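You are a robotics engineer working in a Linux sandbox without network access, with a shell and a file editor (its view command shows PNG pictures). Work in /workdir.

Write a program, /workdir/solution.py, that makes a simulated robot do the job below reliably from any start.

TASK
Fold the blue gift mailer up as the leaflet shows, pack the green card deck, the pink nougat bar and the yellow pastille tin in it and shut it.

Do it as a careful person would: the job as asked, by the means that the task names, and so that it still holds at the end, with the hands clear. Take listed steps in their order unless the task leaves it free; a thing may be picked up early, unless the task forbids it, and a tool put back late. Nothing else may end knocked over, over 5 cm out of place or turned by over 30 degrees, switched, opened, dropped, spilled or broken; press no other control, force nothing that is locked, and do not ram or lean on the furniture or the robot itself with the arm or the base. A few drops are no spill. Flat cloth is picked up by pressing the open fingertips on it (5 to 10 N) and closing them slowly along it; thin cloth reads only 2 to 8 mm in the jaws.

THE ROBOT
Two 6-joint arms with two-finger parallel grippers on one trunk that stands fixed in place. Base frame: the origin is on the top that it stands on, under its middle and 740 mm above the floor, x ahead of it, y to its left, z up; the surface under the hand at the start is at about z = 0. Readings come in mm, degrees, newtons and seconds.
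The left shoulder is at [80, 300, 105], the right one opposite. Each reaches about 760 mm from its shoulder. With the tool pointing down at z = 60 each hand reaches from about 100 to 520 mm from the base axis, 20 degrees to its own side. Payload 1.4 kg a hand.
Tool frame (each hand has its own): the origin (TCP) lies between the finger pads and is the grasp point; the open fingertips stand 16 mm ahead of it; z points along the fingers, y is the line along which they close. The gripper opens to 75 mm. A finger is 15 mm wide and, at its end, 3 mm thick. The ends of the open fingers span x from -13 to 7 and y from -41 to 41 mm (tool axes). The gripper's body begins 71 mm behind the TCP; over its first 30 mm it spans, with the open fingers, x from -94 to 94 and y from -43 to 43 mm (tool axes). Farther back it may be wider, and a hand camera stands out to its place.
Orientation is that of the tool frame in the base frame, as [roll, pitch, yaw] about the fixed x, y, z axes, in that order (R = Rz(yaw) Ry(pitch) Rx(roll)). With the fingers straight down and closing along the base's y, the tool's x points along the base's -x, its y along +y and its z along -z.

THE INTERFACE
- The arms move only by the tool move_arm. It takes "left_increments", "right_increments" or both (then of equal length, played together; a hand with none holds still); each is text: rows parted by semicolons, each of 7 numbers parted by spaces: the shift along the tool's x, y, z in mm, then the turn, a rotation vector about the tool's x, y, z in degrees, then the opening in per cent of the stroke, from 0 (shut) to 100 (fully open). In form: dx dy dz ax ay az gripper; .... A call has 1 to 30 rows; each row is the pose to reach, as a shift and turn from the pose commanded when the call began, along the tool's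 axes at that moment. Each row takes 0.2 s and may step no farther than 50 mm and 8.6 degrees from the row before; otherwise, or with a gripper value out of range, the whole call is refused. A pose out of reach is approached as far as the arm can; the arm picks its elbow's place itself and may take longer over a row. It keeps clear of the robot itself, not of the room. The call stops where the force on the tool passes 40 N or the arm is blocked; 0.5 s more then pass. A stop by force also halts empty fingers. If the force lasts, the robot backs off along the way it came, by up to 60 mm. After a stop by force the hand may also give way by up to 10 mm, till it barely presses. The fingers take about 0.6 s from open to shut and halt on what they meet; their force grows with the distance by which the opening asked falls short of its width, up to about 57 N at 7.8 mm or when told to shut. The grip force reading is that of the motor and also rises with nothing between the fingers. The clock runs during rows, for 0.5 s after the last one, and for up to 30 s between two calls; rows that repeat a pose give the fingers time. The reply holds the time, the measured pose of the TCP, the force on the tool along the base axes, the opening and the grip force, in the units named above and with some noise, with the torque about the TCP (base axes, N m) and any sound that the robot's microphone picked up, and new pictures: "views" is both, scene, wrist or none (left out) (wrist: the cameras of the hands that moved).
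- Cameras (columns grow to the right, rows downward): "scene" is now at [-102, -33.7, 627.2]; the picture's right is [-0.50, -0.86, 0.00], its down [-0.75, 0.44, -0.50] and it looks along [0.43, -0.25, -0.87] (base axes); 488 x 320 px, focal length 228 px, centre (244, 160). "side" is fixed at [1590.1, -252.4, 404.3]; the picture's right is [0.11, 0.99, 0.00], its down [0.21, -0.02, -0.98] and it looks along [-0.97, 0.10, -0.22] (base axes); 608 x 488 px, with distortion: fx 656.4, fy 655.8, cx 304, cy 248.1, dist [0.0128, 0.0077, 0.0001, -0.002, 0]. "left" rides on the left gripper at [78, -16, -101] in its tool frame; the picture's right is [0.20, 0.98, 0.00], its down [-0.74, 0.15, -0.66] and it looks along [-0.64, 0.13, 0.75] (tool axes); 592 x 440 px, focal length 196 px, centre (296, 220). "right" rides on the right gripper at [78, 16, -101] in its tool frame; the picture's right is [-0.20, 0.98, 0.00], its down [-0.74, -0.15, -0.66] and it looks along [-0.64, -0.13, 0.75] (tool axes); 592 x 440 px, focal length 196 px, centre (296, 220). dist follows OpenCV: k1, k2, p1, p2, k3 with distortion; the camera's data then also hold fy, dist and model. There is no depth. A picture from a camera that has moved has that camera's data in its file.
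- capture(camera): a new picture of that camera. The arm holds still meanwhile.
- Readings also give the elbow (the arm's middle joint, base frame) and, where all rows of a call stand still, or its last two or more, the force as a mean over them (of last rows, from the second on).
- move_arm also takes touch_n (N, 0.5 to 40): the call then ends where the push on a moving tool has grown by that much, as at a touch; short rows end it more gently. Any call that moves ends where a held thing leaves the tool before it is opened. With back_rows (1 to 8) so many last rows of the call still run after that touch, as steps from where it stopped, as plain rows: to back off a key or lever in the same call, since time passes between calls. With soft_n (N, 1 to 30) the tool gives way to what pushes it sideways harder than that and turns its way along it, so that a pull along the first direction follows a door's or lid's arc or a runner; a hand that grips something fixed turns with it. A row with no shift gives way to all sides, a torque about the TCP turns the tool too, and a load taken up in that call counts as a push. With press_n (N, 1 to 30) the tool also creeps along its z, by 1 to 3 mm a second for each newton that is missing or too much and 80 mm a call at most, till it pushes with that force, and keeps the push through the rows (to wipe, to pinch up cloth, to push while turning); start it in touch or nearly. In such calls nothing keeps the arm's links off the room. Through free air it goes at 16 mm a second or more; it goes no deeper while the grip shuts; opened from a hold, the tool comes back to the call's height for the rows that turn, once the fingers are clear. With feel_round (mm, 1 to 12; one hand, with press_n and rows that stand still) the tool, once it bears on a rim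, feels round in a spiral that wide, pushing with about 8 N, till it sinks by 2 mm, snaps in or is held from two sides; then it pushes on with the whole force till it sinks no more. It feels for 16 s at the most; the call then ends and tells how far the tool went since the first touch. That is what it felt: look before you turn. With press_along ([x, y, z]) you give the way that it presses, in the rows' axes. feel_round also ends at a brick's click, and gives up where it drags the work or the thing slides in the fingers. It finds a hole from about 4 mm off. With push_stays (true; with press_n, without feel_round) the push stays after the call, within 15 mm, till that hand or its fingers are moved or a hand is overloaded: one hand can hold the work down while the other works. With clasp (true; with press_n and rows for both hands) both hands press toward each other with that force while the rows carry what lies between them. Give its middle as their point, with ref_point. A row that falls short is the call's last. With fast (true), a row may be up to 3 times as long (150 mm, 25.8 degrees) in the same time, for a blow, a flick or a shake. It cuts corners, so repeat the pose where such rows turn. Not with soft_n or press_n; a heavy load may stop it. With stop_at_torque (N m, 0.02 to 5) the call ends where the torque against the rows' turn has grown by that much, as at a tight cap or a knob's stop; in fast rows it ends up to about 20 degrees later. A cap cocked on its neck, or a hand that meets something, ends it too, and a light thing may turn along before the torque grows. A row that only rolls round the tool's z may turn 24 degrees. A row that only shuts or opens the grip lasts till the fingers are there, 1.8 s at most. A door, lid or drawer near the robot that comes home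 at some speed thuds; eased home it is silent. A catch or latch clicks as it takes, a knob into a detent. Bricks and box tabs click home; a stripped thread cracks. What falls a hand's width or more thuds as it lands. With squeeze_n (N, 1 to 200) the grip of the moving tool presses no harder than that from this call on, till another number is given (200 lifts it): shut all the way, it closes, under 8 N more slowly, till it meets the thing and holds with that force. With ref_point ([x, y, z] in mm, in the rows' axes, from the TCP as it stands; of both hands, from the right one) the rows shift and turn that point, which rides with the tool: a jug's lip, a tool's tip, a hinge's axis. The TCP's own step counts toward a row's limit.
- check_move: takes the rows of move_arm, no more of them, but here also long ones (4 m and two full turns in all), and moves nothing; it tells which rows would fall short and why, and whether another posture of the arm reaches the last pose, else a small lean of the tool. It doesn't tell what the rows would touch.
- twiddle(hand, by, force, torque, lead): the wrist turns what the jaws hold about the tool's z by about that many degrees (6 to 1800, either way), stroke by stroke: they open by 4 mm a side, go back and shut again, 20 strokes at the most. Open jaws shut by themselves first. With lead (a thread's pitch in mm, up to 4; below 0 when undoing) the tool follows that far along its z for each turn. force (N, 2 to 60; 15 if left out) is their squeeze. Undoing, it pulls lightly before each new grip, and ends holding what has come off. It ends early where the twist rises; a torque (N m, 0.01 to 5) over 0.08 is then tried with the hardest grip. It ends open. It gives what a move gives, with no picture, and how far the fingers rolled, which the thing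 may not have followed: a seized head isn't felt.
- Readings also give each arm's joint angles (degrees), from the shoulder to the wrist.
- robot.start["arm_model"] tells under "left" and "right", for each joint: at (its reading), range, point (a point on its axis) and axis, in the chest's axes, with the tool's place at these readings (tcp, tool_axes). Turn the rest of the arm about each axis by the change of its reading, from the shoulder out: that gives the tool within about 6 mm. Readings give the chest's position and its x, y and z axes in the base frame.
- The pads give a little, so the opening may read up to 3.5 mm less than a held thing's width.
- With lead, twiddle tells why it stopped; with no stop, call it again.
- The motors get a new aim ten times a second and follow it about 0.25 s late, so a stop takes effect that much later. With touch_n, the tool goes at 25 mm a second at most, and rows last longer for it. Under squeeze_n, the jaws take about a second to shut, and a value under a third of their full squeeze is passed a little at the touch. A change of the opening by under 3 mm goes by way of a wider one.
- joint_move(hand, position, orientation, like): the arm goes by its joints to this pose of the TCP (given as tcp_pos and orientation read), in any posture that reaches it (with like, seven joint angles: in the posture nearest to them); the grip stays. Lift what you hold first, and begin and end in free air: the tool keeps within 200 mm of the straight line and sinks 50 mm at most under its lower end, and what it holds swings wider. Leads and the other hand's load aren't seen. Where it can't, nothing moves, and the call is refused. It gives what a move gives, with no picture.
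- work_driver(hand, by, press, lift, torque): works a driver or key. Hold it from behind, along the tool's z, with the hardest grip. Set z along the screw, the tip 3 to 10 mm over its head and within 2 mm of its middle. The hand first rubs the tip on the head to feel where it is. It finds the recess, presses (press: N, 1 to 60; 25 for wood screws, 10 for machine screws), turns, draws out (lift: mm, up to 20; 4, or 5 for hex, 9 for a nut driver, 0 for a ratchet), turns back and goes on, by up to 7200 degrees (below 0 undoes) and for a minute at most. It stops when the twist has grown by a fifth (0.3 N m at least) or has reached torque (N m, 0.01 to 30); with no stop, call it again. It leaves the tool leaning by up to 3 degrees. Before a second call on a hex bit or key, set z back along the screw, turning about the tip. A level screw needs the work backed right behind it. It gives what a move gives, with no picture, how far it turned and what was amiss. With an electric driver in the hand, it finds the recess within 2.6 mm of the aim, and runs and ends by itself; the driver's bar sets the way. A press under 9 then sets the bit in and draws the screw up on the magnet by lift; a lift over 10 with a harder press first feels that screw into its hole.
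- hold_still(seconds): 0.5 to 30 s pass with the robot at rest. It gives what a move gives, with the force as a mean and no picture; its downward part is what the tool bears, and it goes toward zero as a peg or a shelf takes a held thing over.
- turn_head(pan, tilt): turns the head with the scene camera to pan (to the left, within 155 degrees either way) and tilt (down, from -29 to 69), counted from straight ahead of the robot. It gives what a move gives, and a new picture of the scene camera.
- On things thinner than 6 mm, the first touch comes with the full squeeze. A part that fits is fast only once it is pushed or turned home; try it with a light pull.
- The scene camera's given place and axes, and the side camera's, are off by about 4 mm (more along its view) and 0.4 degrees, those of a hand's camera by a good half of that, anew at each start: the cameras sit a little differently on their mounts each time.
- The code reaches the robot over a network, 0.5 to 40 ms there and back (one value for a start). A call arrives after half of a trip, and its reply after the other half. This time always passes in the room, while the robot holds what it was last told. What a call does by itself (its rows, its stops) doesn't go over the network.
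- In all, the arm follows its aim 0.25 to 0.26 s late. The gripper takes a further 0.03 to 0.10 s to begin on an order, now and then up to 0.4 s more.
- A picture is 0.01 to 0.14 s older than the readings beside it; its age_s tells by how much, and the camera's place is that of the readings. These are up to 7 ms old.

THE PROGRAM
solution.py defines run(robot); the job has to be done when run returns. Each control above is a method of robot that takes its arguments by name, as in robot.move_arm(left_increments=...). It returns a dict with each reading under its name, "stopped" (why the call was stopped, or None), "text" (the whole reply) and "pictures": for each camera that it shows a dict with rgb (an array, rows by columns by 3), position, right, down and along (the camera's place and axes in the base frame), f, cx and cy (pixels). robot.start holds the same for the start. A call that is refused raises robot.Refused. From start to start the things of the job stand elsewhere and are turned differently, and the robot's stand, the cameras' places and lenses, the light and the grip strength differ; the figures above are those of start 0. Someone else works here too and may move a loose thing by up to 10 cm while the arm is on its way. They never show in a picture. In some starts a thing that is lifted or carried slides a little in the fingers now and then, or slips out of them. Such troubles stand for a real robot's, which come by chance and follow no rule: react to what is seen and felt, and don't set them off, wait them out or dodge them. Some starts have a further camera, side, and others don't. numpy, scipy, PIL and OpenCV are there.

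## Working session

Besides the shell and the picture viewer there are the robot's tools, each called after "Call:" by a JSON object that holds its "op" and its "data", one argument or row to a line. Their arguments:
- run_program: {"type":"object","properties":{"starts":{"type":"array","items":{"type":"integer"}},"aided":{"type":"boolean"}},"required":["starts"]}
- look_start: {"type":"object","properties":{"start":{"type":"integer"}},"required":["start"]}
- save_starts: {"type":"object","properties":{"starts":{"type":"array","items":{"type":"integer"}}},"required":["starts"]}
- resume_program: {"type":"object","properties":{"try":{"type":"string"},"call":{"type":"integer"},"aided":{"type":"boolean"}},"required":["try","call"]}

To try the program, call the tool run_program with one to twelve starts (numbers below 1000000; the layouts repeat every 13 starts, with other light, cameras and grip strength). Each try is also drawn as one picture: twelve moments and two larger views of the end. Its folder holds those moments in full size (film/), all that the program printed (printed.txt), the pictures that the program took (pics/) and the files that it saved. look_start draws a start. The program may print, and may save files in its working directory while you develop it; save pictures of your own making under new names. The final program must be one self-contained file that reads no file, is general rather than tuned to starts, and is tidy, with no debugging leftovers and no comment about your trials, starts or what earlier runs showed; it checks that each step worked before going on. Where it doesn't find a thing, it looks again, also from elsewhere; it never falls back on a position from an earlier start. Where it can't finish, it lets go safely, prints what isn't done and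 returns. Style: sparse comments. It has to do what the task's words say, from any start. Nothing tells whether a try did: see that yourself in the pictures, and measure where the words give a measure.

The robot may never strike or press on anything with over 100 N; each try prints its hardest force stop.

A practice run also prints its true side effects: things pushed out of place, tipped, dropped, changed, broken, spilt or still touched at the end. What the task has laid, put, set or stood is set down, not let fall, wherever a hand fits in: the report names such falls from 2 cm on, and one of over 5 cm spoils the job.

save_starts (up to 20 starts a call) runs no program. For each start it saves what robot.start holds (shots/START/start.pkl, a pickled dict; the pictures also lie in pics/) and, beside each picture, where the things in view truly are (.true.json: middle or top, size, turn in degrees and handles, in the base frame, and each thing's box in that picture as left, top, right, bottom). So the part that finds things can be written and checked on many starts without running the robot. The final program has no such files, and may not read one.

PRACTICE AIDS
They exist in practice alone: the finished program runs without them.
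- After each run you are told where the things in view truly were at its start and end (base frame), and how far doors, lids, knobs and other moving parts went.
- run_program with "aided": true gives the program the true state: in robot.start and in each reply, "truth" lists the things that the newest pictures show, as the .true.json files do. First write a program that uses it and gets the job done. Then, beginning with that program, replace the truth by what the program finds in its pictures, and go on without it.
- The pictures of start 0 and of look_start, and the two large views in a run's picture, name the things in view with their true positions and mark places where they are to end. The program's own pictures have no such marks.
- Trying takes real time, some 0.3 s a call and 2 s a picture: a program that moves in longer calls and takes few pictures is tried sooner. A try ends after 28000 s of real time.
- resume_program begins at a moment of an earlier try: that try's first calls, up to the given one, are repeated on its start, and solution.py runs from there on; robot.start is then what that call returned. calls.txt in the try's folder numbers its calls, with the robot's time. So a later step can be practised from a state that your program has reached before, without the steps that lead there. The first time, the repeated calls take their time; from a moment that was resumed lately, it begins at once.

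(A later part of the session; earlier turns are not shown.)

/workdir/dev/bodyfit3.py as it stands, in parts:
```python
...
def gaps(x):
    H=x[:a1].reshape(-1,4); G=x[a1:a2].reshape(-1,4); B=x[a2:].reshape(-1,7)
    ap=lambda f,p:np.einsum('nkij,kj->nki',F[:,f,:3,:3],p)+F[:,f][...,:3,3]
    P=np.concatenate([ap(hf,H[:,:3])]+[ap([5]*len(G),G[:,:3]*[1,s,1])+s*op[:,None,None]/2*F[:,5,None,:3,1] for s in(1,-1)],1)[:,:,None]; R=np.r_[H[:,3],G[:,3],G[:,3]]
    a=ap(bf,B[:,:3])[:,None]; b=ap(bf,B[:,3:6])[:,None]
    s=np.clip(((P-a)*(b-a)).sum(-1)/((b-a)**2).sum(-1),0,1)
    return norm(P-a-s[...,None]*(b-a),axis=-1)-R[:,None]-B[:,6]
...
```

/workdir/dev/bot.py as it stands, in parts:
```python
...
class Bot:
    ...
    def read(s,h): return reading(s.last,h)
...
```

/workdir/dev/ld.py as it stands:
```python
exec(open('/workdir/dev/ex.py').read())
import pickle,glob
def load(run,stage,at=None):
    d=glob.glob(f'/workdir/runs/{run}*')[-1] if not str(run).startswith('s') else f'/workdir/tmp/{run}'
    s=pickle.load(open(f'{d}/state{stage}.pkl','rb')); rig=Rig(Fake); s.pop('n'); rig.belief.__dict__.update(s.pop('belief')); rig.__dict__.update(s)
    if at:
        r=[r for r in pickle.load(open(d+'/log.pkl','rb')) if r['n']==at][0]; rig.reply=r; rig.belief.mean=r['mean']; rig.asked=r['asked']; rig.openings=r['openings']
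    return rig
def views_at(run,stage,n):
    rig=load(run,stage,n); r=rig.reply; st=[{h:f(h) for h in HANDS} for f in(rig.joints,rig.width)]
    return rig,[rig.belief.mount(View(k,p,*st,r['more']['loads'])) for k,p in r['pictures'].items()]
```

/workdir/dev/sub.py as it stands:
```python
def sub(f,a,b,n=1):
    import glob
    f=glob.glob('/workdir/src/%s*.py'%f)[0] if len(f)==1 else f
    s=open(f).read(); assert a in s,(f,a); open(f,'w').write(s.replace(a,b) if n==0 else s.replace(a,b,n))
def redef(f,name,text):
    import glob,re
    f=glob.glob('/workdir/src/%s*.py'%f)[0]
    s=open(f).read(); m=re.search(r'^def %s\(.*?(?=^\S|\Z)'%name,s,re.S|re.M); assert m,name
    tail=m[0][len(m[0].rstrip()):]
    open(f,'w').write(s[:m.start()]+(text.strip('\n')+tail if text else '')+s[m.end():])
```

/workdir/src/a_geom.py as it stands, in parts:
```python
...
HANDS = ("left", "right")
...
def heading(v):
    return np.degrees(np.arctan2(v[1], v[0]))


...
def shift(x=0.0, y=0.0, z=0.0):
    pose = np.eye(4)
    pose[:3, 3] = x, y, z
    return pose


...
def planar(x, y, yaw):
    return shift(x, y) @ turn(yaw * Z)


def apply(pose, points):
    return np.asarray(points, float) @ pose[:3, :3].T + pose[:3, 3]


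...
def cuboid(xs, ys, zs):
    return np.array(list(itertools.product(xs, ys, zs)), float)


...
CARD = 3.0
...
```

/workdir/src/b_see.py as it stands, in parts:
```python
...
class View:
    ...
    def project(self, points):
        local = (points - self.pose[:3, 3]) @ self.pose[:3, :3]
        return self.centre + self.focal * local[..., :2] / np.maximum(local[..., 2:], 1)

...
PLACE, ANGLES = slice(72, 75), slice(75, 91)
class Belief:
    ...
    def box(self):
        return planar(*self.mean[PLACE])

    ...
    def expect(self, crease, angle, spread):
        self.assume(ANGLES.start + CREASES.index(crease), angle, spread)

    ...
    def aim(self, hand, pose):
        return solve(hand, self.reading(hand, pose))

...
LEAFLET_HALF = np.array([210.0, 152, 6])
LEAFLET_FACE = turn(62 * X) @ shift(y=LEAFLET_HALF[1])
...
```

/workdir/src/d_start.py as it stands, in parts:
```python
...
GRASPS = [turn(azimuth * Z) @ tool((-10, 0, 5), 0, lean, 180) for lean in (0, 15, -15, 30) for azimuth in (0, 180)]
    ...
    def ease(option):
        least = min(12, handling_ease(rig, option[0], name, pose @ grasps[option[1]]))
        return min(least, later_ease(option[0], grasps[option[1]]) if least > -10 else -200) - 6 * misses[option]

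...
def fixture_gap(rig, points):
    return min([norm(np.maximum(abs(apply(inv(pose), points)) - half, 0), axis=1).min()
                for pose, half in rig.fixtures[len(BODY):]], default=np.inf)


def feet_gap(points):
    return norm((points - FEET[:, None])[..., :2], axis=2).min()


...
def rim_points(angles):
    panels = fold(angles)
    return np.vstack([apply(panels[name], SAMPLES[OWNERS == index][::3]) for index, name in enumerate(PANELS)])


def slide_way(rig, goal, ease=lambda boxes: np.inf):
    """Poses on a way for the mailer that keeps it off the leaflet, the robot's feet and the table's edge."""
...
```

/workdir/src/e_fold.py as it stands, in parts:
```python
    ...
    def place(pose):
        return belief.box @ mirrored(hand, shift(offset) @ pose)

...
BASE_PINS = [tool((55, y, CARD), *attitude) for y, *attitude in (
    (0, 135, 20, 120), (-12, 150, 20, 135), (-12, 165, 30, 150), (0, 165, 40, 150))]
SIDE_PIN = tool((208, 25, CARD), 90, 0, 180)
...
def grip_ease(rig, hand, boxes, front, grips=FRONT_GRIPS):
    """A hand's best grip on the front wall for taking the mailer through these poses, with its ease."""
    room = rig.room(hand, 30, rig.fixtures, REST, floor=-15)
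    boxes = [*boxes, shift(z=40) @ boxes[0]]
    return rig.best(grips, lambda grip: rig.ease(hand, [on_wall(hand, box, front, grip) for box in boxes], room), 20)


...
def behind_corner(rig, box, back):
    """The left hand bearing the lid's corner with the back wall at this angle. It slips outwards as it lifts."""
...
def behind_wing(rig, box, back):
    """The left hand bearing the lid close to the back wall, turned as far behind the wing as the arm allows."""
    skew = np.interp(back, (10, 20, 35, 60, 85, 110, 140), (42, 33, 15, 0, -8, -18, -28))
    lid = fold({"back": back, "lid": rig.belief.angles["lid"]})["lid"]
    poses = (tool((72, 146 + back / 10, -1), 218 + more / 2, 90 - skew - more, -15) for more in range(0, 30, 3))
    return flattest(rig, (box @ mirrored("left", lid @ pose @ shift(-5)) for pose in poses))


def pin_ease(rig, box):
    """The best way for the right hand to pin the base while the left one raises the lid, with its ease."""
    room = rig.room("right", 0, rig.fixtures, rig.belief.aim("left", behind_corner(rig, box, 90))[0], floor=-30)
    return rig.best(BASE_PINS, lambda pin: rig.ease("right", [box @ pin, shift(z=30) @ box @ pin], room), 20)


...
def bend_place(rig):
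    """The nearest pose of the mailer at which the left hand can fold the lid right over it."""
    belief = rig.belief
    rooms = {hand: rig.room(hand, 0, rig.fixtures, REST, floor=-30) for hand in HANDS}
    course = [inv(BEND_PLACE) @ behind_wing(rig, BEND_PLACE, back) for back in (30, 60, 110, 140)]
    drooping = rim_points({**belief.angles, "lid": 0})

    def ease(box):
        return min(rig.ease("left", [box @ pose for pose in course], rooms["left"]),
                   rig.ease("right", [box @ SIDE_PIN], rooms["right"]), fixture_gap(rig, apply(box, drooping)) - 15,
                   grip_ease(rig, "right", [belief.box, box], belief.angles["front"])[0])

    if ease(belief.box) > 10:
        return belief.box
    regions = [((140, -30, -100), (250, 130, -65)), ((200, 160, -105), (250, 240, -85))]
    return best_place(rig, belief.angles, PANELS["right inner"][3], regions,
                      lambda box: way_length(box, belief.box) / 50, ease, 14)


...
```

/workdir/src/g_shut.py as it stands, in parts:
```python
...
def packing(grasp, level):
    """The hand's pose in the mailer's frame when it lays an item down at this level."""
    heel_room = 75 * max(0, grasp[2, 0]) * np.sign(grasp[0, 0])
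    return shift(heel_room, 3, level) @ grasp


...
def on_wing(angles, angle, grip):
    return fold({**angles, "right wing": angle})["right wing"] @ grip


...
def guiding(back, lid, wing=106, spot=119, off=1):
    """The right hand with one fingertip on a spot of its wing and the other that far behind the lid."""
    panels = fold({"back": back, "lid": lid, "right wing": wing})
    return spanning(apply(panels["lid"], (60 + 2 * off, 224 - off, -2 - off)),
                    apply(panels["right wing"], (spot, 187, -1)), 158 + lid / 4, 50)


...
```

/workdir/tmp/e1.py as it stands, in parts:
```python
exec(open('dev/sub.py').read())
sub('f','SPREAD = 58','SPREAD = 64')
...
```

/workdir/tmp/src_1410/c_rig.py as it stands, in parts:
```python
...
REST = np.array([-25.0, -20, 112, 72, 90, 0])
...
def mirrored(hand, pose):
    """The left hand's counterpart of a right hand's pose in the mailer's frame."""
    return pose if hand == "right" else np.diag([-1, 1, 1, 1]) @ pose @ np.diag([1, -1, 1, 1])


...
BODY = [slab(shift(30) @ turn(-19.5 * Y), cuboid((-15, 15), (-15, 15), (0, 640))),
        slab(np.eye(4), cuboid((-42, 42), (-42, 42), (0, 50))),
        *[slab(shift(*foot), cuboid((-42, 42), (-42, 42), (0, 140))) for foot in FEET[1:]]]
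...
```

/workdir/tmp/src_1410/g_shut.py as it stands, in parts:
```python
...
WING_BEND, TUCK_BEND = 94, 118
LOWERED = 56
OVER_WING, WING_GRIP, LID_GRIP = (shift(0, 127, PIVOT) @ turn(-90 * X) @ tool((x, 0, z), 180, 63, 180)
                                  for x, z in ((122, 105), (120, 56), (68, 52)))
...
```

```bash
cd /workdir && for d in runs/08[345]_start*; do s=${d##*start}; echo "$d L$((s%13)) $(sed -n '/^== 3/,/^== done 3/p' $d/out.txt | grep ' *fit' | tail -1 | sed 's/err.*t[0-9]* F/F/' | cut -c14-130)"; done; sed -n 110,260p src/f_sides.py
```

```text
runs/083_start52 L0 0.98 box [222.5   4.7 -91.5] F 74/73 B 71/71 rw 3/1
runs/083_start53 L1 0.98 box [240.   36.  -86.1] F 76/76 B 69/68
runs/083_start54 L2 
runs/083_start55 L3 
runs/083_start57 L5 0.98 box [225.    3.1 -93.4] F 74/74 B 72/72
runs/083_start58 L6 0.82 box [209.7   6.9 -88.1] F 78/75 B 67/64 L -3/1
runs/083_start59 L7 0.87 box [224.3   3.5 -93.8] F 77/75 B 74/72 rw 2/1
runs/083_start60 L8 0.85 box [215.2   6.6 -91. ] F 76/75 B 70/68
runs/083_start61 L9 
runs/083_start62 L10 
runs/083_start63 L11 0.96 box [172.7  30.8 -72. ] F 74/74 B 65/59 L -9/1 rw -5/0
runs/083_start64 L12 0.85 box [227.1   3.2 -95.9] F 77/75 B 74/72 rw 3/1
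runs/084_start65 L0 0.91 box [221.4   6.7 -92.4] F 77/76 B 71/70 rw 3/0
runs/084_start66 L1 
runs/084_start67 L2 0.93 box [216.4  28.7 -83. ] F 78/73 B 71/67 L -3/1
runs/084_start68 L3 0.91 box [225.2  16.7 -87.7] F 77/76 B 73/72 rw 3/1
runs/084_start69 L4 0.89 box [207.7  48.7 -90.5] F 77/76 B 67/66
runs/084_start70 L5 0.94 box [222.    4.6 -94.4] F 78/77 B 72/72 rw 2/1
runs/084_start71 L6 0.98 box [221.3   8.2 -90.4] F 77/77 B 73/72 rw 2/1
runs/084_start72 L7 0.89 box [221.3   8.7 -92.6] F 77/75 B 71/70 rw 2/1
runs/084_start73 L8 0.95 box [219.    7.5 -91.3] F 77/76 B 71/69 rw 2/1
runs/084_start74 L9 0.85 box [224.3  13.1 -88.2] F 77/76 B 73/71
runs/084_start75 L10 
runs/084_start76 L11 0.95 box [176.7  42.4 -71.9] F 76/74 B 64/64 rw -4/-3
runs/085_start77 L12 0.86 box [214.6   8.2 -92. ] F 78/76 B 73/66 L -5/1 lw 4/1
runs/085_start79 L1 0.96 box [201.1  36.2 -75.9] F 74/74 B 71/70 rw 3/0
runs/085_start80 L2 
runs/085_start81 L3 0.99 box [191.9  15.6 -80.4] F 77/76 B 74/73 rw 3/1
runs/085_start82 L4 0.98 box [163.   29.6 -84.9] F 76/75 B 73/72
runs/085_start83 L5 0.84 box [216.4   3.7 -91.9] F 77/75 B 71/68 L -2/1
runs/085_start84 L6 0.99 box [190.4   4.1 -84.3] F 77/77 B 73/72 rw 2/1
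runs/085_start85 L7 0.92 box [227.    5.3 -93.4] F 77/73 B 74/73 rw 3/1
runs/085_start86 L8 0.96 box [223.4   7.8 -92.5] F 76/76 B 72/72 rw 3/1
runs/085_start87 L9 0.98 box [223.9   8.8 -90.8] F 78/77 B 73/73
runs/085_start88 L10 0.99 box [196.   33.1 -81.9] F 74/73 B 73/73
runs/085_start89 L11 0.94 box [159.7  26.5 -83. ] F 75/75 B 72/67 L -2/1 lw 2/1 rw -4/-1
    radius = np.interp(angle, (25, 110, 180), (52, 57, 52))
    x, z = 88 - radius * sin(angle) + 3 * cos(angle), 77 + radius * cos(angle) + 3 * sin(angle)
    across = 94 - x, max(z - 58, np.interp(angle, (110, 150), (10, 0)))
    y, tilt = (np.interp(angle, (30, 75, 135, 165), values) for values in ((-17, -17, 17, 17), (23, 33, 40, 35)))
    return (x, y, z), heading(across), tilt, norm(across)


def over_ears(back, tilt, ear=91):
    """The open right hand with a finger across the top of each ear; a tilt lifts the front finger off."""
    spot = apply(fold({"back": back, "right back ear": ear})["right back ear"], (111, 124.5, PIVOT))
    return turn(-tilt * X, spot) @ tool(spot, 180, 66, 180) @ turn(16 * X) @ shift(-5, SPREAD / 2 + 1.5, 11)


def bear_evenly(rig, hand):
    """Presses and rolls the bracing hand until its front finger bears as much as the other."""
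    axis = rig.belief.box[:3, 0]
    for _ in range(12):
        if rig.pose(hand)[2, 3] < over_ears(90, 0)[2, 3] - 14:
            raise Trouble(f"the {hand} hand slipped off the ears")
        if rig.force(hand)[2] < 6:
            rig.go(hand, Step(rig.pushing(hand, rig.goal(hand), -3 * Z)))
        elif rig.reply[hand + "_wrist_torque"] @ axis > 0.02:
            rig.go(hand, Step(shift(z=-0.4) @ turn(axis, rig.pose(hand)[:3, 3]) @ rig.goal(hand)))
        else:
            return


def draw_back_wall(rig, hand):
    """Draws the back wall upright with one finger on its ear."""
    belief = rig.belief

    def pose(*state):
        return belief.box @ mirrored(hand, over_ears(*state))

    def pressed(force, *state):
        return Step(rig.pushing(hand, pose(*state), -force * Z - belief.box[:3, 1]), speed=50)

    rig.travel(hand, shift(z=25) @ pose(max(85, belief.angles["back"] + 15), 7), SPREAD)
    check(rig, *HANDS, moved=1)
    states = np.linspace((belief.angles["back"], 7, belief.angles[f"{hand} back ear"]), (93, 7, 98), 5)
    rig.go(hand, Step(shift(z=8) @ pose(*states[0])), Step(pose(*states[0])), *[pressed(7, *state) for state in states])
    rig.go(hand, pressed(13, 93, 6, 98))


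def brace_walls(rig, hand):
    """Holds the front and back walls upright by two ears. Else the other ears do not fit into the side wall."""
    belief, other = rig.belief, OTHER[hand]
    rig.go(other, holding(rig, other)(belief.box, 90))
    belief.expect("front", 90, 2)
    draw_back_wall(rig, hand)
    bear_evenly(rig, hand)
    let_go(rig, other)
    check(rig, hand, other, "scene", moved=2, spans=[span("front", 66, 94), span("back", 50, 94)])
    if belief.angles["front"] < 77 or belief.angles["back"] < 81:
        raise Trouble("the front and back walls do not stand upright")
    # The lid has to lean back a little, or the rising side wall catches on its wing.
    for _ in range(8):
        rig.go(hand, Step(shift(*1.5 * belief.box[:3, 1]) @ rig.goal(hand), SPREAD + 5, wait=0.6))
        bear_evenly(rig, hand)
        if gauge(rig, "back", (70, 94), other, "scene") + belief.angles["lid"] / 2 < 88.5:
            return
    raise Trouble("the lid does not lean back")


def lift_brace(rig, hand):
    lifted = shift(z=12) @ rig.pose(hand)
    rig.go(hand, Step(lifted, speed=40), Step(lifted @ shift(-30, 0, -40)))


def tipped(side, angle):
    return turn(SIGN[side] * angle * Y, SIGN[side] * 93 * X)


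def tip_over(rig, hand):
    """Tips the mailer onto a flat side wall, which then stands high enough for a finger to get under it."""
    belief, tilts = rig.belief, [tipped(hand, angle) for angle in np.linspace(0, TIPPING, 7)]
    shape = rim_points(belief.angles)
    sweep = np.vstack([apply(tilt, shape[shape[:, 2] > 20]) for tilt in tilts[2::2]])

    def ease(box):
        return min(fixture_gap(rig, apply(box, sweep)),
                   grip_ease(rig, hand, box @ tilts[::2], belief.angles["front"], TIPPING_GRIPS)[0])

    rig.travel(OTHER[hand], REST)
    place = place_near(rig, sided(hand, SIDE_PLACE), ease, 25)
    hold = bring(rig, hand, place, place @ tilts[::2], TIPPING_GRIPS)
    steps = [hold(belief.box @ tilt) for tilt in tilts]
    rig.go(hand, *steps, Step(wait=3), *steps[::-1])
    let_go(rig, hand)
    if gauge(rig, f"{hand} outer", (0, 60), hand, "scene") < 10:
        raise Trouble(f"the {hand} wall did not come up")


def locked(rig, side):
    """Whether both tabs of a side wall have clicked home. The right wall comes first."""
    return rig.clicks >= (2 if side == "right" else 4)


def side_place(rig, hand):
    def bracing_ease(box):
        brace = rig.pushing(OTHER[hand], box @ mirrored(OTHER[hand], over_ears(93, 0)), -13 * Z - 2 * box[:3, 1])
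        return min(grip_ease(rig, hand, [box], rig.belief.angles["front"], SIDE_GRIPS[:1])[0],
                   rig.ease(OTHER[hand], [brace]) + 10)

    course = lifting(18, 45), lifting(18), lifting(50), *map(rolling, (25, 110, 180))
    return work_place(rig, hand, SIDE_PLACE, lambda box: [at_side(hand, box, *c).goal for c in course], 40,
                      lambda box: np.inf if locked(rig, OTHER[hand]) else bracing_ease(box))


def set_up_side(rig, hand, braced):
    """Puts the mailer where a hand can fold its side wall. The other hand braces the walls or holds the front one."""
    other = OTHER[hand]
    if rig.belief.angles[f"{hand} outer"] < 10:
        tip_over(rig, hand)
    _, place, grips = side_place(rig, hand)
    if braced:
        bring(rig, hand, place, grips=SIDE_GRIPS[:1])
        brace_walls(rig, other)
    else:
        rig.travel(hand, REST)
        bring(rig, other, place, grips=grips)


def expect_side(belief, side, angles, spread):
    for crease, angle in zip(SIDE_CREASES, angles):
        belief.expect(f"{side} {crease}", angle, spread)


def stand_side(rig, hand, braced):
    belief = rig.belief
    under = max(4, belief.angles[f"{hand} outer"] - 9)
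    rig.travel(hand, at_side(hand, belief.box, *lifting(under, 45)).goal, 0)
    steps = [at_side(hand, belief.box, *place)
             for place in (*map(lifting, np.linspace(under, 90, 8)), *map(rolling, (30, 45, 60)))]
    for index, step in enumerate(steps):
        if braced:
            bear_evenly(rig, OTHER[hand])
        rig.go(hand, step, squeeze_n=20)
        if index > 4 and SIGN[hand] * rig.force(hand) @ belief.box[:3, 0] > 9:
            rig.go(hand, *steps[index::-1])
            raise Trouble(f"the {hand} wall caught on something")


def beside(rig, hand):
    """The step that takes a hand outwards from a wall that it holds standing."""
    step = at_side(hand, rig.belief.box, *rolling(60))
    return step._replace(goal=shift(*rig.belief.box[:3, :3] @ (65 * SIGN[hand], 0, -8)) @ step.goal)


def catch_side(rig, hand):
    """Stands a side wall up again that has sprung half open."""
```

```bash
cd /workdir && for d in runs/085_start* runs/084_start{69,76}; do s=${d##*start}; echo "$s L$((s%13)) $(sed -n '/^== 2/,/^== done 2/p' $d/out.txt | grep '^m .* l d' | tail -3 | sed 's/.*| //' | tr '\n' ';') $(sed -n '/^== 2/,/^== done 2/p' $d/out.txt | grep ' *fit' | tail -1 | sed 's/.*err.*t[0-9]* F/F/')"; done; python - <<'E'
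exec(open('/workdir/dev/ld.py').read())
for run in('s4','s11','085_start86'):
  rig=load(run,3); belief=rig.belief; box=belief.box
  room = rig.room("left", 0, rig.fixtures, REST, floor=-16)
  e,pin=pin_ease(rig,box); print(run,belief.mean[PLACE],'pin',[i for i,p in enumerate(BASE_PINS) if p is pin])
  for back in (94,100,106,112,118):
    p=behind_corner(rig,box,back)
    r=rig.room("right", 0, rig.fixtures, rig.belief.aim("left", p)[0], floor=-30)
    print(back,'left %.0f'%rig.ease('left',[p],room),[(round(rig.ease('right',[box@q],r)),min([99,*[v for k,v in gaps('right',q,{**belief.angles,'back':back-9,'lid':15,'tuck':3},lim=40).items() if k.split('-')[1] in('lid','tuck','rw','back')]])) for q in BASE_PINS+[SIDE_PIN]])
E
```

```text
77 L12 224 11 2 -95 0 B77 L9 T3;224 11 2 -95 0 B92 L6;224 11 2 -95 0 B48 L1 T1; F 78/77 B 46/48 L 4/1 lw -4/0 rw 5/1
79 L1 218 68 3 -84 1 B77 L9 T3;218 68 2 -84 0 B93 L6;218 68 2 -84 0 B48 L1; F 75/74 B 48/48 L 3/1 lw -2/0 rw 9/0
80 L2  
81 L3 227 17 2 -87 0 B74 L9 T3;225 18 2 -86 0 B93 L6;225 18 2 -86 0 B47 L1 T1; F 77/76 B 47/47 L 3/1 lw -4/0 rw 6/1
82 L4 217 160 2 -93 1 B71 L10 T3;217 160 3 -93 1 B94;218 160 2 -93 0 B51 L1; F 76/75 B 50/51 L 4/1 lw -2/0 rw 10/1
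83 L5 215 3 2 -94 0 B72 L10 T3;215 3 2 -94 0 B94 L6;215 3 2 -94 0 B47 L1 T1; F 77/77 B 45/47 L 6/1 lw -4/0 rw 7/1
84 L6 227 9 2 -93 0 B74 L9 T3;226 9 2 -93 0 B96 L7;226 9 2 -93 0 B48 L1 T1; F 77/77 B 47/48 L 4/1 lw -4/0 rw 8/1
85 L7 227 9 2 -94 0 B74 L9 T3;226 9 2 -94 0 B96 L6;226 9 2 -94 0 B48 L1; F 77/76 B 46/48 lw -4/0 rw 7/1
86 L8 222 9 2 -93 0 B74 L9 T3;222 9 2 -93 0 B95 L7;222 9 2 -93 0 B48 L1 T1; F 76/76 B 46/48 L 3/1 lw -4/0 rw 6/1
87 L9 231 12 3 -90 1 B74 L9 T3;230 12 2 -89 0 B96 L7;230 12 2 -89 0 B48 L1; F 78/77 B 46/48 L 5/1 lw -4/0 rw 7/1
88 L10 216 90 2 -84 0 B77 L9 T3;216 90 2 -84 0 B93 L6;216 90 2 -84 0 B48 L1; F 74/73 B 47/48 L 5/1 lw -4/0 rw 3/0
89 L11 240 183 3 -88 1 B76 L10 T3;240 183 4 -88 2 B94 L7 ro2;241 182 2 -89 0 B46 L1 ro1; F 76/75 B 43/46 L 6/1 lw -3/0 rw 3/1
69 L4 226 165 3 -94 1 B71 L10 T4;226 165 5 -94 2 B95 L8 ro2;229 163 2 -96 0 B61 L2 T1 ro1; F 77/77 B 54/54 L 2/2 rw 5/-0
76 L11 240 188 3 -87 1 F76 B76 L11 T5 rw-14;240 187 4 -87 2 B89 L8 rw-7 ro2;241 187 2 -87 0 B45 L1 T1 rw-3; F 76/76 B 40/45 L 9/1 lw -7/0 rw -4/-3
s4 [217.2 174.7 -92.6] pin [0]
94 left -47 [(32, 26), (33, 30), (32, 29), (32, 25), (-3, 17)]
100 left -97 [(18, 18), (27, 21), (32, 19), (32, 17), (-3, 17)]
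106 left -92 [(12, 7), (23, 10), (32, 10), (32, 7), (-3, 17)]
112 left -93 [(13, -8), (25, -10), (32, 1), (32, -2), (-3, 17)]
118 left -87 [(22, -25), (33, -28), (32, -14), (32, -13), (-3, 17)]
s11 [235.3 198.8 -88.3] pin [0]
94 left 18 [(32, 26), (33, 30), (32, 29), (32, 25), (11, 17)]
100 left -72 [(32, 18), (33, 21), (32, 19), (32, 17), (11, 17)]
106 left -93 [(21, 7), (28, 10), (32, 10), (32, 7), (11, 17)]
112 left -93 [(10, -8), (19, -10), (32, 1), (32, -2), (11, 17)]
118 left -91 [(8, -25), (19, -28), (32, -14), (32, -13), (11, 17)]
085_start86 [223.5   8.4 -92.3] pin [0]
94 left 83 [(32, 26), (33, 30), (32, 25), (32, 22), (33, 17)]
100 left 71 [(18, 17), (26, 19), (32, 16), (32, 12), (33, 17)]
106 left 56 [(4, 7), (14, 10), (32, 7), (32, 4), (33, 17)]
112 left 37 [(-3, -8), (10, -10), (32, -1), (32, -4), (33, 17)]
118 left 25 [(1, -25), (14, -28), (32, -14), (32, -15), (33, 18)]
```

```bash
cd /workdir && cat > tmp/c.py <<'E'
exec(open('/workdir/dev/ld.py').read())
import time
for run,c,backs in(('085_start82',(390,-204,-89),(50,46)),('085_start89',(428,-171,-91),(43,))):
 for back in backs:
  rig=load(run,3); belief=rig.belief; belief.expect('back',back,1)
  rig.fixtures=[*BODY,(planar(*c)@shift(y=-93)@LEAFLET_FACE@shift(z=-60),LEAFLET_HALF+60*Z)]; print(rig.fixtures[-1][0][:3,3])
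  t=time.time(); place=bend_place(rig); print(run,back,belief.mean[PLACE],'->',place[:2,3],heading(place[:,0]),'%.0fs'%(time.time()-t))
  way=slide_way(rig,place,lambda boxes: grip_ease(rig,'right',boxes,76)[0])[::2]; shape=rim_points(belief.angles)
  print([(int(b[0,3]),int(b[1,3]),int(fixture_gap(rig,apply(b,shape))),int(feet_gap(apply(b,shape))),int(grip_ease(rig,'right',[b],76)[0])) for b in way],grip_ease(rig,'right',way,76)[0],'%.0fs'%(time.time()-t))
  room=rig.room('left',0,rig.fixtures,REST,floor=-30)
  print([round(rig.ease('left',[behind_wing(rig,place,b)],room)) for b in(30,60,110,137)])
E
python tmp/c.py
```

```text
[ 421.3 -203.5  106. ]
085_start82 50 [225.5 161.  -94.2] -> [139.3   9.1] -86.62025625645025 7s
[(225, 160, 2, 104, 59), (201, 115, 9, 92, 56), (181, 78, 10, 81, 40), (165, 47, 23, 63, 28), (152, 25, 34, 57, 16), (143, 9, 41, 59, 9), (138, 2, 45, 63, 14), (136, 1, 46, 62, 15), (139, 9, 43, 55, 14)] 9.554930433229188 8s
[59, 58, 38, 35]
[ 421.3 -203.5  106. ]
085_start82 46 [225.5 161.  -94.2] -> [126.9  -4.1] -87.22210987469913 12s
[(225, 160, 0, 104, 59), (226, 192, 22, 100, 39), (223, 209, 24, 95, 27), (216, 211, 27, 87, 23), (206, 198, 34, 76, 29), (192, 170, 22, 62, 50), (174, 127, 19, 56, 41), (152, 69, 17, 36, 19), (126, -4, 38, 55, 11)] 11.819767811874506 13s
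[59, 58, 50, 47]
[ 459.3 -171.5  106. ]
085_start89 43 [240.4 184.1 -87.5] -> [153.4  21.8] -90.23572916533179 5s
[(240, 184, 4, 104, 59), (229, 203, 23, 94, 39), (218, 211, 32, 84, 27), (207, 207, 34, 73, 22), (196, 192, 35, 63, 27), (186, 167, 41, 54, 44), (175, 129, 36, 56, 40), (164, 81, 39, 55, 28), (153, 21, 48, 59, 16)] 14.22517433567694 5s
[63, 64, 22, 18]
```

```bash
cd /workdir && cat > tmp/c3.py <<'E'
exec(open('/workdir/dev/ld.py').read())
L=pickle.load(open('runs/085_start82/log.pkl','rb'))
ns=[(r['n'],r['head pan, tilt']) for r in L if 'scene' in r['pictures'] and r['head pan, tilt'][0]>30]; print(ns)
rig,vs=views_at('085_start82',1,ns[-1][0]); v=vs[0]
im=cv2.resize(v.rgb[...,::-1].astype(np.uint8),None,fx=2.5,fy=2.5)
for p in cuboid((24,96),(200,400),(0,20)):
    cv2.circle(im,tuple(np.int32(2.5*(v.project(p[None])[0]+.5))),3,(0,0,255),-1)
cv2.imwrite('tmp/a.png',im)
E
rm -f tmp/a.png; python tmp/c3.py
```

```text
[(17, [49.9, 61.9])]
```

View /workdir/tmp/a.png

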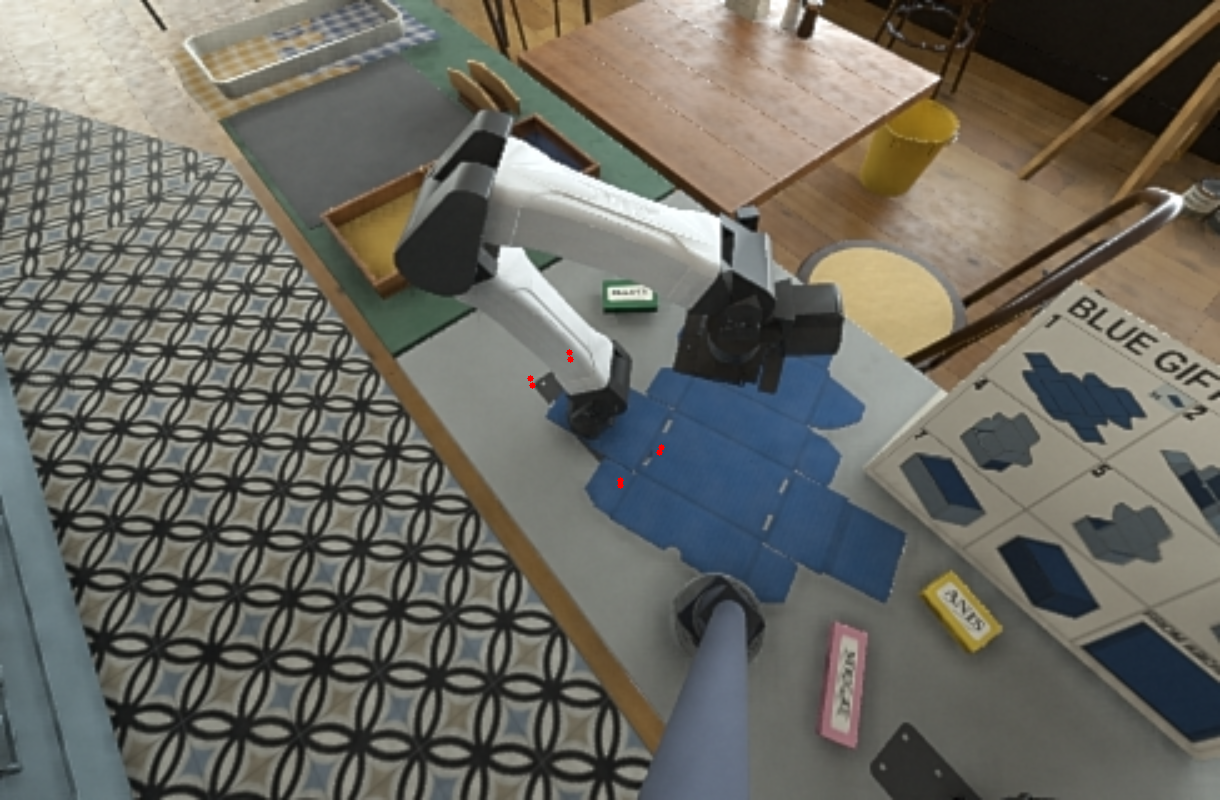

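```bash
cd /workdir && cat > tmp/e.py <<'E'
exec(open('dev/sub.py').read())
sub('e','fixture_gap(rig, apply(box, drooping)) - 15,','fixture_gap(rig, apply(box, drooping)) / 2,')
sub('e','''    regions = [((140, -30, -100), (250, 130, -65)), ((200, 160, -105), (250, 240, -85))]
''','''    regions = [((140, -30, -100), (250, 130, -65)), ((120, -25, -95), (170, 35, -80))]
''')
E
python tmp/e.py; python tmp/c.py & ./batch "3 99 tries=2 moves=1" 4; wait; ./sum 4; grep -h "near\|leaflet'\|leaflet-\|mast" tmp/s4/out.txt | cut -c1-200
```

```text
[ 421.3 -203.5  106. ]
085_start82 50 [225.5 161.  -94.2] -> [141.1   7.6] -87.43370280178561 5s
[(225, 160, 2, 104, 59), (201, 115, 9, 92, 55), (181, 77, 10, 82, 41), (165, 47, 23, 65, 29), (153, 24, 33, 59, 18), (144, 8, 40, 61, 9), (139, 0, 45, 65, 15), (138, 0, 45, 64, 15), (141, 7, 42, 58, 15)] 9.614694444936887 6s
[59, 58, 39, 35]
[ 421.3 -203.5  106. ]
085_start82 46 [225.5 161.  -94.2] -> [127.4 -10. ] -88.77478403590162 13s
[(225, 160, 0, 104, 59), (226, 192, 22, 101, 40), (223, 208, 25, 96, 27), (216, 209, 29, 88, 24), (206, 195, 36, 77, 30), (192, 166, 19, 65, 50), (174, 122, 20, 60, 39), (152, 63, 16, 42, 17), (127, -9, 39, 55, 13)] 13.737798711586727 14s
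[59, 58, 55, 50]
[ 459.3 -171.5  106. ]
085_start89 43 [240.4 184.1 -87.5] -> [154.4  23.8] -89.16888398684844 4s
[(240, 184, 4, 104, 59), (229, 203, 23, 94, 39), (218, 211, 33, 84, 27), (208, 208, 35, 73, 22), (197, 193, 34, 62, 27), (186, 168, 39, 54, 44), (175, 131, 36, 55, 42), (165, 83, 38, 52, 30), (154, 23, 46, 55, 20)] 17.566891058344893 5s
[63, 64, 21, 18]
4: 16 call 485 t824 cpu1 ALL DONE
   RETRY [bend_back:365, swing_back:319, gauge:94, check:89] the mailer is not as it should be
near [168. 159.   0. -99.] 5s ease -5
  near [212. -44.   0. -89.] 25s ease 11
  near [200. -49.   0. -97.] 26s ease 16
  near [ 225.   68.    0. -108.] 23s ease -10
  near [ 182.   94.    0. -104.] 26s ease 14
  near [211.  44.   0. -95.] 2s ease 17
  near [207.  37.   0. -98.] 2s ease 26
 near [ 240.  123.    0. -101.] 28s ease 3
  near [204. -55.   0. -89.] 2s ease 27
 near [ 202.  -14.    0. -104.] 5s ease 18
near [210.  -9.   0. -90.] 12s ease 12
  near [207.   3.   0. -90.] 11s ease 13
 near [206.   6.   0. -89.] 11s ease 12
```

```bash
cd /workdir && sed -n '/^== 12/,$p' tmp/s4/out.txt | grep -v '^ *fit' | cut -c1-170 | head -70; cat > tmp/c.py <<'E'
exec(open('/workdir/dev/ld.py').read())
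rig=load('s4',8); belief=rig.belief
rooms = {hand: rig.room(hand, 60, rig.fixtures, REST, floor=-30) for hand in HANDS}
poses = [*[on_wing(belief.angles, angle, WING_GRIP) for angle in (0, 50, WING_BEND)],
             on_wing(belief.angles, 0, OVER_WING), packing(GRASPS[1], CARD),
             *[guiding(85, *state)[0] for state in ((0, 30, 138, 15), (0, 90, 138), (LOWERED,), (34, 60, 125, 14))]]
shut=rig.room('left', 0, rig.fixtures, REST, floor=-30)
for yaw in(-98,-90,-82):
  print('YAW',yaw)
  xs=range(180,261,15); ys=range(-40,101,20)
  def row(f): return [' '.join('%3s'%(lambda e:'.' if e<0 else int(min(e,99)))(f(planar(x,y,yaw))) for y in ys) for x in xs]
  R=[*[row(lambda b:rig.ease(h,[b@mirrored(h,p) for p in poses],rooms[h])) for h in HANDS],row(lambda b:rig.ease('left',[b@shift(y=12)@BACK_STOP],rooms['left'])),row(lambda b:rig.ease('left',[b@shift(y=12)@BACK_STOP],shut))]
  print('    ',' | '.join([' '.join('%3d'%y for y in ys)]*4))
  for i,x in enumerate(xs): print(x,'',' | '.join(r[i] for r in R))
E
python tmp/c.py
```

```text
== 12 fold the tuck
> grip_wings (left) [ 68. 179.   2. -63.] call 409 t670
 > move_to_packing 4 call 409 t670
 m 410 t673 r d[-1  0  0] F[-1 -2  1] o40.0 | 214 -6 2 -91 0
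 m 411 t678 l d[1 1 0] F[ 1 -1  0] o40.0 | 214 -6 2 -91 0
 m 414 t681 l d[1 0 0] F[3 0 2] o2.9 | 198 8 2 -104 0 lw-0
  hits {'Lfin-lid': 6, 'Lfin-left wing': 8, 'Lheel-left wing': 4}
m 415 t685 r d[-1 -1  0] F[ 2  0 -2] o0.0 | 198 8 2 -104 0
m 418 t692 r d[2 3 4] F[0 2 2] o0.0 | 198 8 2 -104 0 T84
m 419 t693 r d[0 1 1] F[ 0  0 -1] o0.0 | 198 8 2 -104 0 T62
m 420 t696 l d[ 0 -1  0] F[ 2 -1  1] o40.0 | 198 8 2 -104 0 lw-4
> gauge tuck (0,100) scene left right call 420 t696
< gauge 64.1
  hits {'Lfin-lid': 7, 'Lfin-left wing': 9, 'Lheel-left wing': 4, 'Rfin-tuck': 4}
== done 12 call 423 t696 cpu9
== 13 fold the wings
> grip_wings (left,right) [120. 183.   2. -63.] call 423 t696
 > move_to_packing 4 call 423 t696
  near [207.   3.   0. -90.] 11s ease 13
  m 424 t699 r d[ 1  1 -1] F[0 2 0] o0.0 | 198 8 2 -104 0
  > bring left [207.   3.   0. -90.] call 424 t699
   m 425 t703 l d[0 1 0] F[ 1 -2  2] o34.0 | 198 8 2 -104 0
   m 427 t705 l d[0 0 0] F[0 0 2] o2.9 | 196 7 2 -105 0
   m 428 t707 l d[-15   0   1] F[-4  2  7] o2.7 | 194 -0 2 -91 0 F89
    hits {'Lfin-front': 19}
  m 431 t709 l d[-1 -1  0] F[1 0 0] o34.0 | 197 0 2 -92 0 F85
   hits {'Lfin-front': 11}
 m 432 t714 l d[-1  0  0] F[2 0 0] o40.0 | 197 0 2 -92 0
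 m 433 t718 r d[-1 -1  0] F[-2  0  1] o40.0 | 197 0 2 -92 0
 m 437 t720 l d[-1  0  0] F[2 0 4] o2.8 r d[0 0 0] F[2 0 3] o2.9 | 197 -0 2 -91 0
  hits {'Lfin-left wing': 5, 'Rfin-right wing': 4}
m 438 t727 l d[ 8 -1 12] F[-3 -2  9] o2.6 | 199 -1 12 -92 11 L15 T60 lw95
m 439 t733 l d[17 -2 22] F[0 6 8] o2.5 | 202 3 9 -95 8 L11 lw56 rw-4
m 440 t739 r d[ 0 -4  0] F[-2 -1  1] o2.8 | 195 5 16 -99 14 L15 lw71 rw87
m 441 t744 r d[ 3 -5 -1] F[ 0 -6  2] o2.7 | 197 3 15 -98 14 rw45
m 442 t746 l d[1 0 1] F[1 0 0] o30.0 r d[0 1 1] F[2 1 2] o30.0 | 194 3 2 -98 0 L6 lw51
== done 13 call 445 t746 cpu27
== 14 lead the wings in
> move_to_packing 4 call 445 t746
 near [206.   6.   0. -89.] 11s ease 12
 m 446 t749 r d[ 1 -1  0] F[0 2 1] o30.0 | 194 3 2 -98 0
 > bring left [206.   6.   0. -89.] call 446 t749
  m 447 t756 l d[ 0 -1  1] F[ 0  1 -2] o34.0 | 194 3 2 -98 0
  m 448 t756 l d[ 0 -1  1] F[-2 -1  0] o34.0 | 194 3 2 -98 0
  m 450 t759 l d[0 0 1] F[1 0 4] o2.9 | 194 4 2 -96 0
  m 451 t761 l d[-12  -2   1] F[-3 -1  7] o2.9 | 195 4 2 -90 0 F88
   hits {'Lfin-left wing': 14, 'Rfin-right wing': 11, 'Lfin-front': 17}
 m 454 t762 l d[ 0 -1  0] F[0 0 1] o34.0 | 196 4 2 -91 0 F85
  hits {'Lfin-front': 7}
m 455 t768 l d[1 0 0] F[2 0 0] o64.7 | 196 4 2 -91 0
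m 456 t770 r d[ 0 -1  0] F[0 0 1] o64.7 | 196 4 2 -91 0
m 460 t777 l d[-2 -1  2] F[1 3 0] o55.9 r d[-2  1  1] F[0 0 3] o55.9 | 198 4 2 -90 0 B90 L27 lw109 rw106
m 461 t782 l d[-1  0  0] F[0 2 2] o55.9 r d[-1  0  0] F[ 1 -1  1] o56.0 | 198 4 2 -90 0 L49 lw105 rw103
m 462 t786 l d[0 0 0] F[-3  1  0] o60.8 r d[0 0 0] F[ 0 -2 -1] o60.8 | 199 4 2 -91 0 L36 lw88 rw88
> gauge lid (0,60) scene left right call 462 t786
< gauge 34.9
  hits {'Rfin-right wing': 3, 'Lfin-left wing': 3, 'Lfin-lid': 3, 'Rfin-lid': 3}
== done 14 call 465 t786 cpu21
== 15 shut the lid
m 466 t789 l d[1 0 0] F[0 0 0] o0.0 | 199 4 2 -91 0
m 469 t791 l d[2 0 1] F[0 0 0] o0.0 | 196 3 2 -90 0
m 470 t795 r d[0 1 0] F[-2  2 -1] o75.0 | 196 3 2 -90 0
m 473 t801 r d[0 1 0] F[ 1  0 -1] o72.0 | 195 4 2 -90 0 B88 L69 T100
m 476 t808 r d[1 1 0] F[-1 -1  2] o72.0 | 195 4 2 -90 0 L94 T86
m 477 t809 r d[1 1 0] F[0 2 0] o72.0 | 195 4 2 -89 0
m 478 t811 l d[ 0 -1 -1] F[0 1 0] o0.0 | 195 4 2 -90 0
> view_profile .. call 478 t811
 m 479 t813 r d[-1 -1  0] F[0 2 1] o75.0 | 195 4 2 -90 0
 m 480 t817 l d[ 1 -1  0] F[ 1  3 -2] o75.0 | 195 4 2 -90 0
  hits {'Lfin-back': 4, 'Rfin-tuck': 5, 'Rfin-lid': 6}
YAW -98
     -40 -20   0  20  40  60  80 100 | -40 -20   0  20  40  60  80 100 | -40 -20   0  20  40  60  80 100 | -40 -20   0  20  40  60  80 100
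180   19  19  23   9   .   .   .   . |   .   .   .   .   .   .   .   . |   .   .   4  24  40  40  40  40 |   .   .  17  37  57  59  60  61
195   24  25  25   8   .   .   .   . |   .   .   .   .   .   .   .   . |   .   .   4  24  40  40  40  40 |   .   .  15  33  51  59  61  57
210   31  32  24   7   .   .   .   . |   4   .   .   .   .   .   .   . |   .   .   3  23  40  40  40  40 |   .   .  11  27  45  59  61  53
225   21  21  20   6   .   .   .   . |   8   4   3   4   7   0   .   . |   .   .   .  18  34  40  40  40 |   .   .   3  22  42  59  58  48
240    8   7   7   5   .   .   .   . |   9   8   8   7   6   4   .   . |   .   .   .  10  29  40  40  40 |   .   .   2  22  41  60  53  44
255    .   .   .   3   .   .   .   . |   .   .   .   .   .   .   .   . |   .   .   .   8  28  40  40  39 |   .   .   1  21  41  58  48  39
YAW -90
     -40 -20   0  20  40  60  80 100 | -40 -20   0  20  40  60  80 100 | -40 -20   0  20  40  60  80 100 | -40 -20   0  20  40  60  80 100
180    4   1   4   6   .   .   .   . |   .   6   1   1   5   8   2   . |   .   8  28  40  40  40  40  40 |   1  18  36  53  58  58  58  60
195    9   8   9  15   .   .   .   . |   .  11   8   8   9  13   7   1 |   .   7  24  40  40  40  40  40 |   .  13  29  44  58  58  59  60
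210   14  13  15  20   1   .   .   . |   3  12  11  11  10   9   9   5 |   .   0  19  36  40  40  40  40 |   .   6  21  37  55  58  59  60
225   19  19  20  25   8   .   .   . |   .   .   .   .   .   .   .   . |   .   .  12  26  40  40  40  40 |   .   .  13  33  53  58  59  61
240    9   8   8  15   9   .   .   . |   .   .   .   .   .   .   .   . |   .   .   4  19  39  40  40  40 |   .   .  12  32  52  58  59  61
255    .   .   .   2   6   .   .   . |   .   .   .   .   .   .   .   . |   .   .   .  18  38  40  40  40 |   .   .  11  31  51  58  59  60
YAW -82
     -40 -20   0  20  40  60  80 100 | -40 -20   0  20  40  60  80 100 | -40 -20   0  20  40  60  80 100 | -40 -20   0  20  40  60  80 100
180    .   .   .   .   .   .   .   . |   .  10  17  17  16  15  15  14 |  11  30  40  40  40  40  40  40 |  20  36  51  63  60  58  54  48
195    .   .   .   .   .   .   .   . |   0   3   4   3   3   2   2   1 |   8  24  40  40  40  40  40  40 |  12  27  40  54  60  58  58  58
210    .   .   .   .   .   .   .   . |   .   .   .   .   .   .   .   . |   1  17  32  40  40  40  40  40 |   3  18  30  47  60  58  58  58
225    5   4   4   6  11   .   .   . |   .   .   .   .   .   .   .   . |   .   7  21  35  40  40  40  40 |   .   7  24  43  59  58  58  59
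240   10   9   9  11  15   0   .   . |   .   .   .   .   .   .   .   . |   .   0  11  29  40  40  40  40 |   .   2  22  42  59  58  58  59
255    .   .   .   2   2   4   .   . |   .   .   .   .   .   .   .   . |   .   .   7  27  40  40  40  40 |   .   1  21  41  59  58  58  59
```

```bash
cd /workdir && cp -r src tmp/src_1610 && ./mk 0 99 tries=3 moves=1 && python -c "import ast;ast.parse(open('solution.py').read())"; df -h . | tail -1
```

```text
/dev/vda        252G   11G   71G  14% /
```

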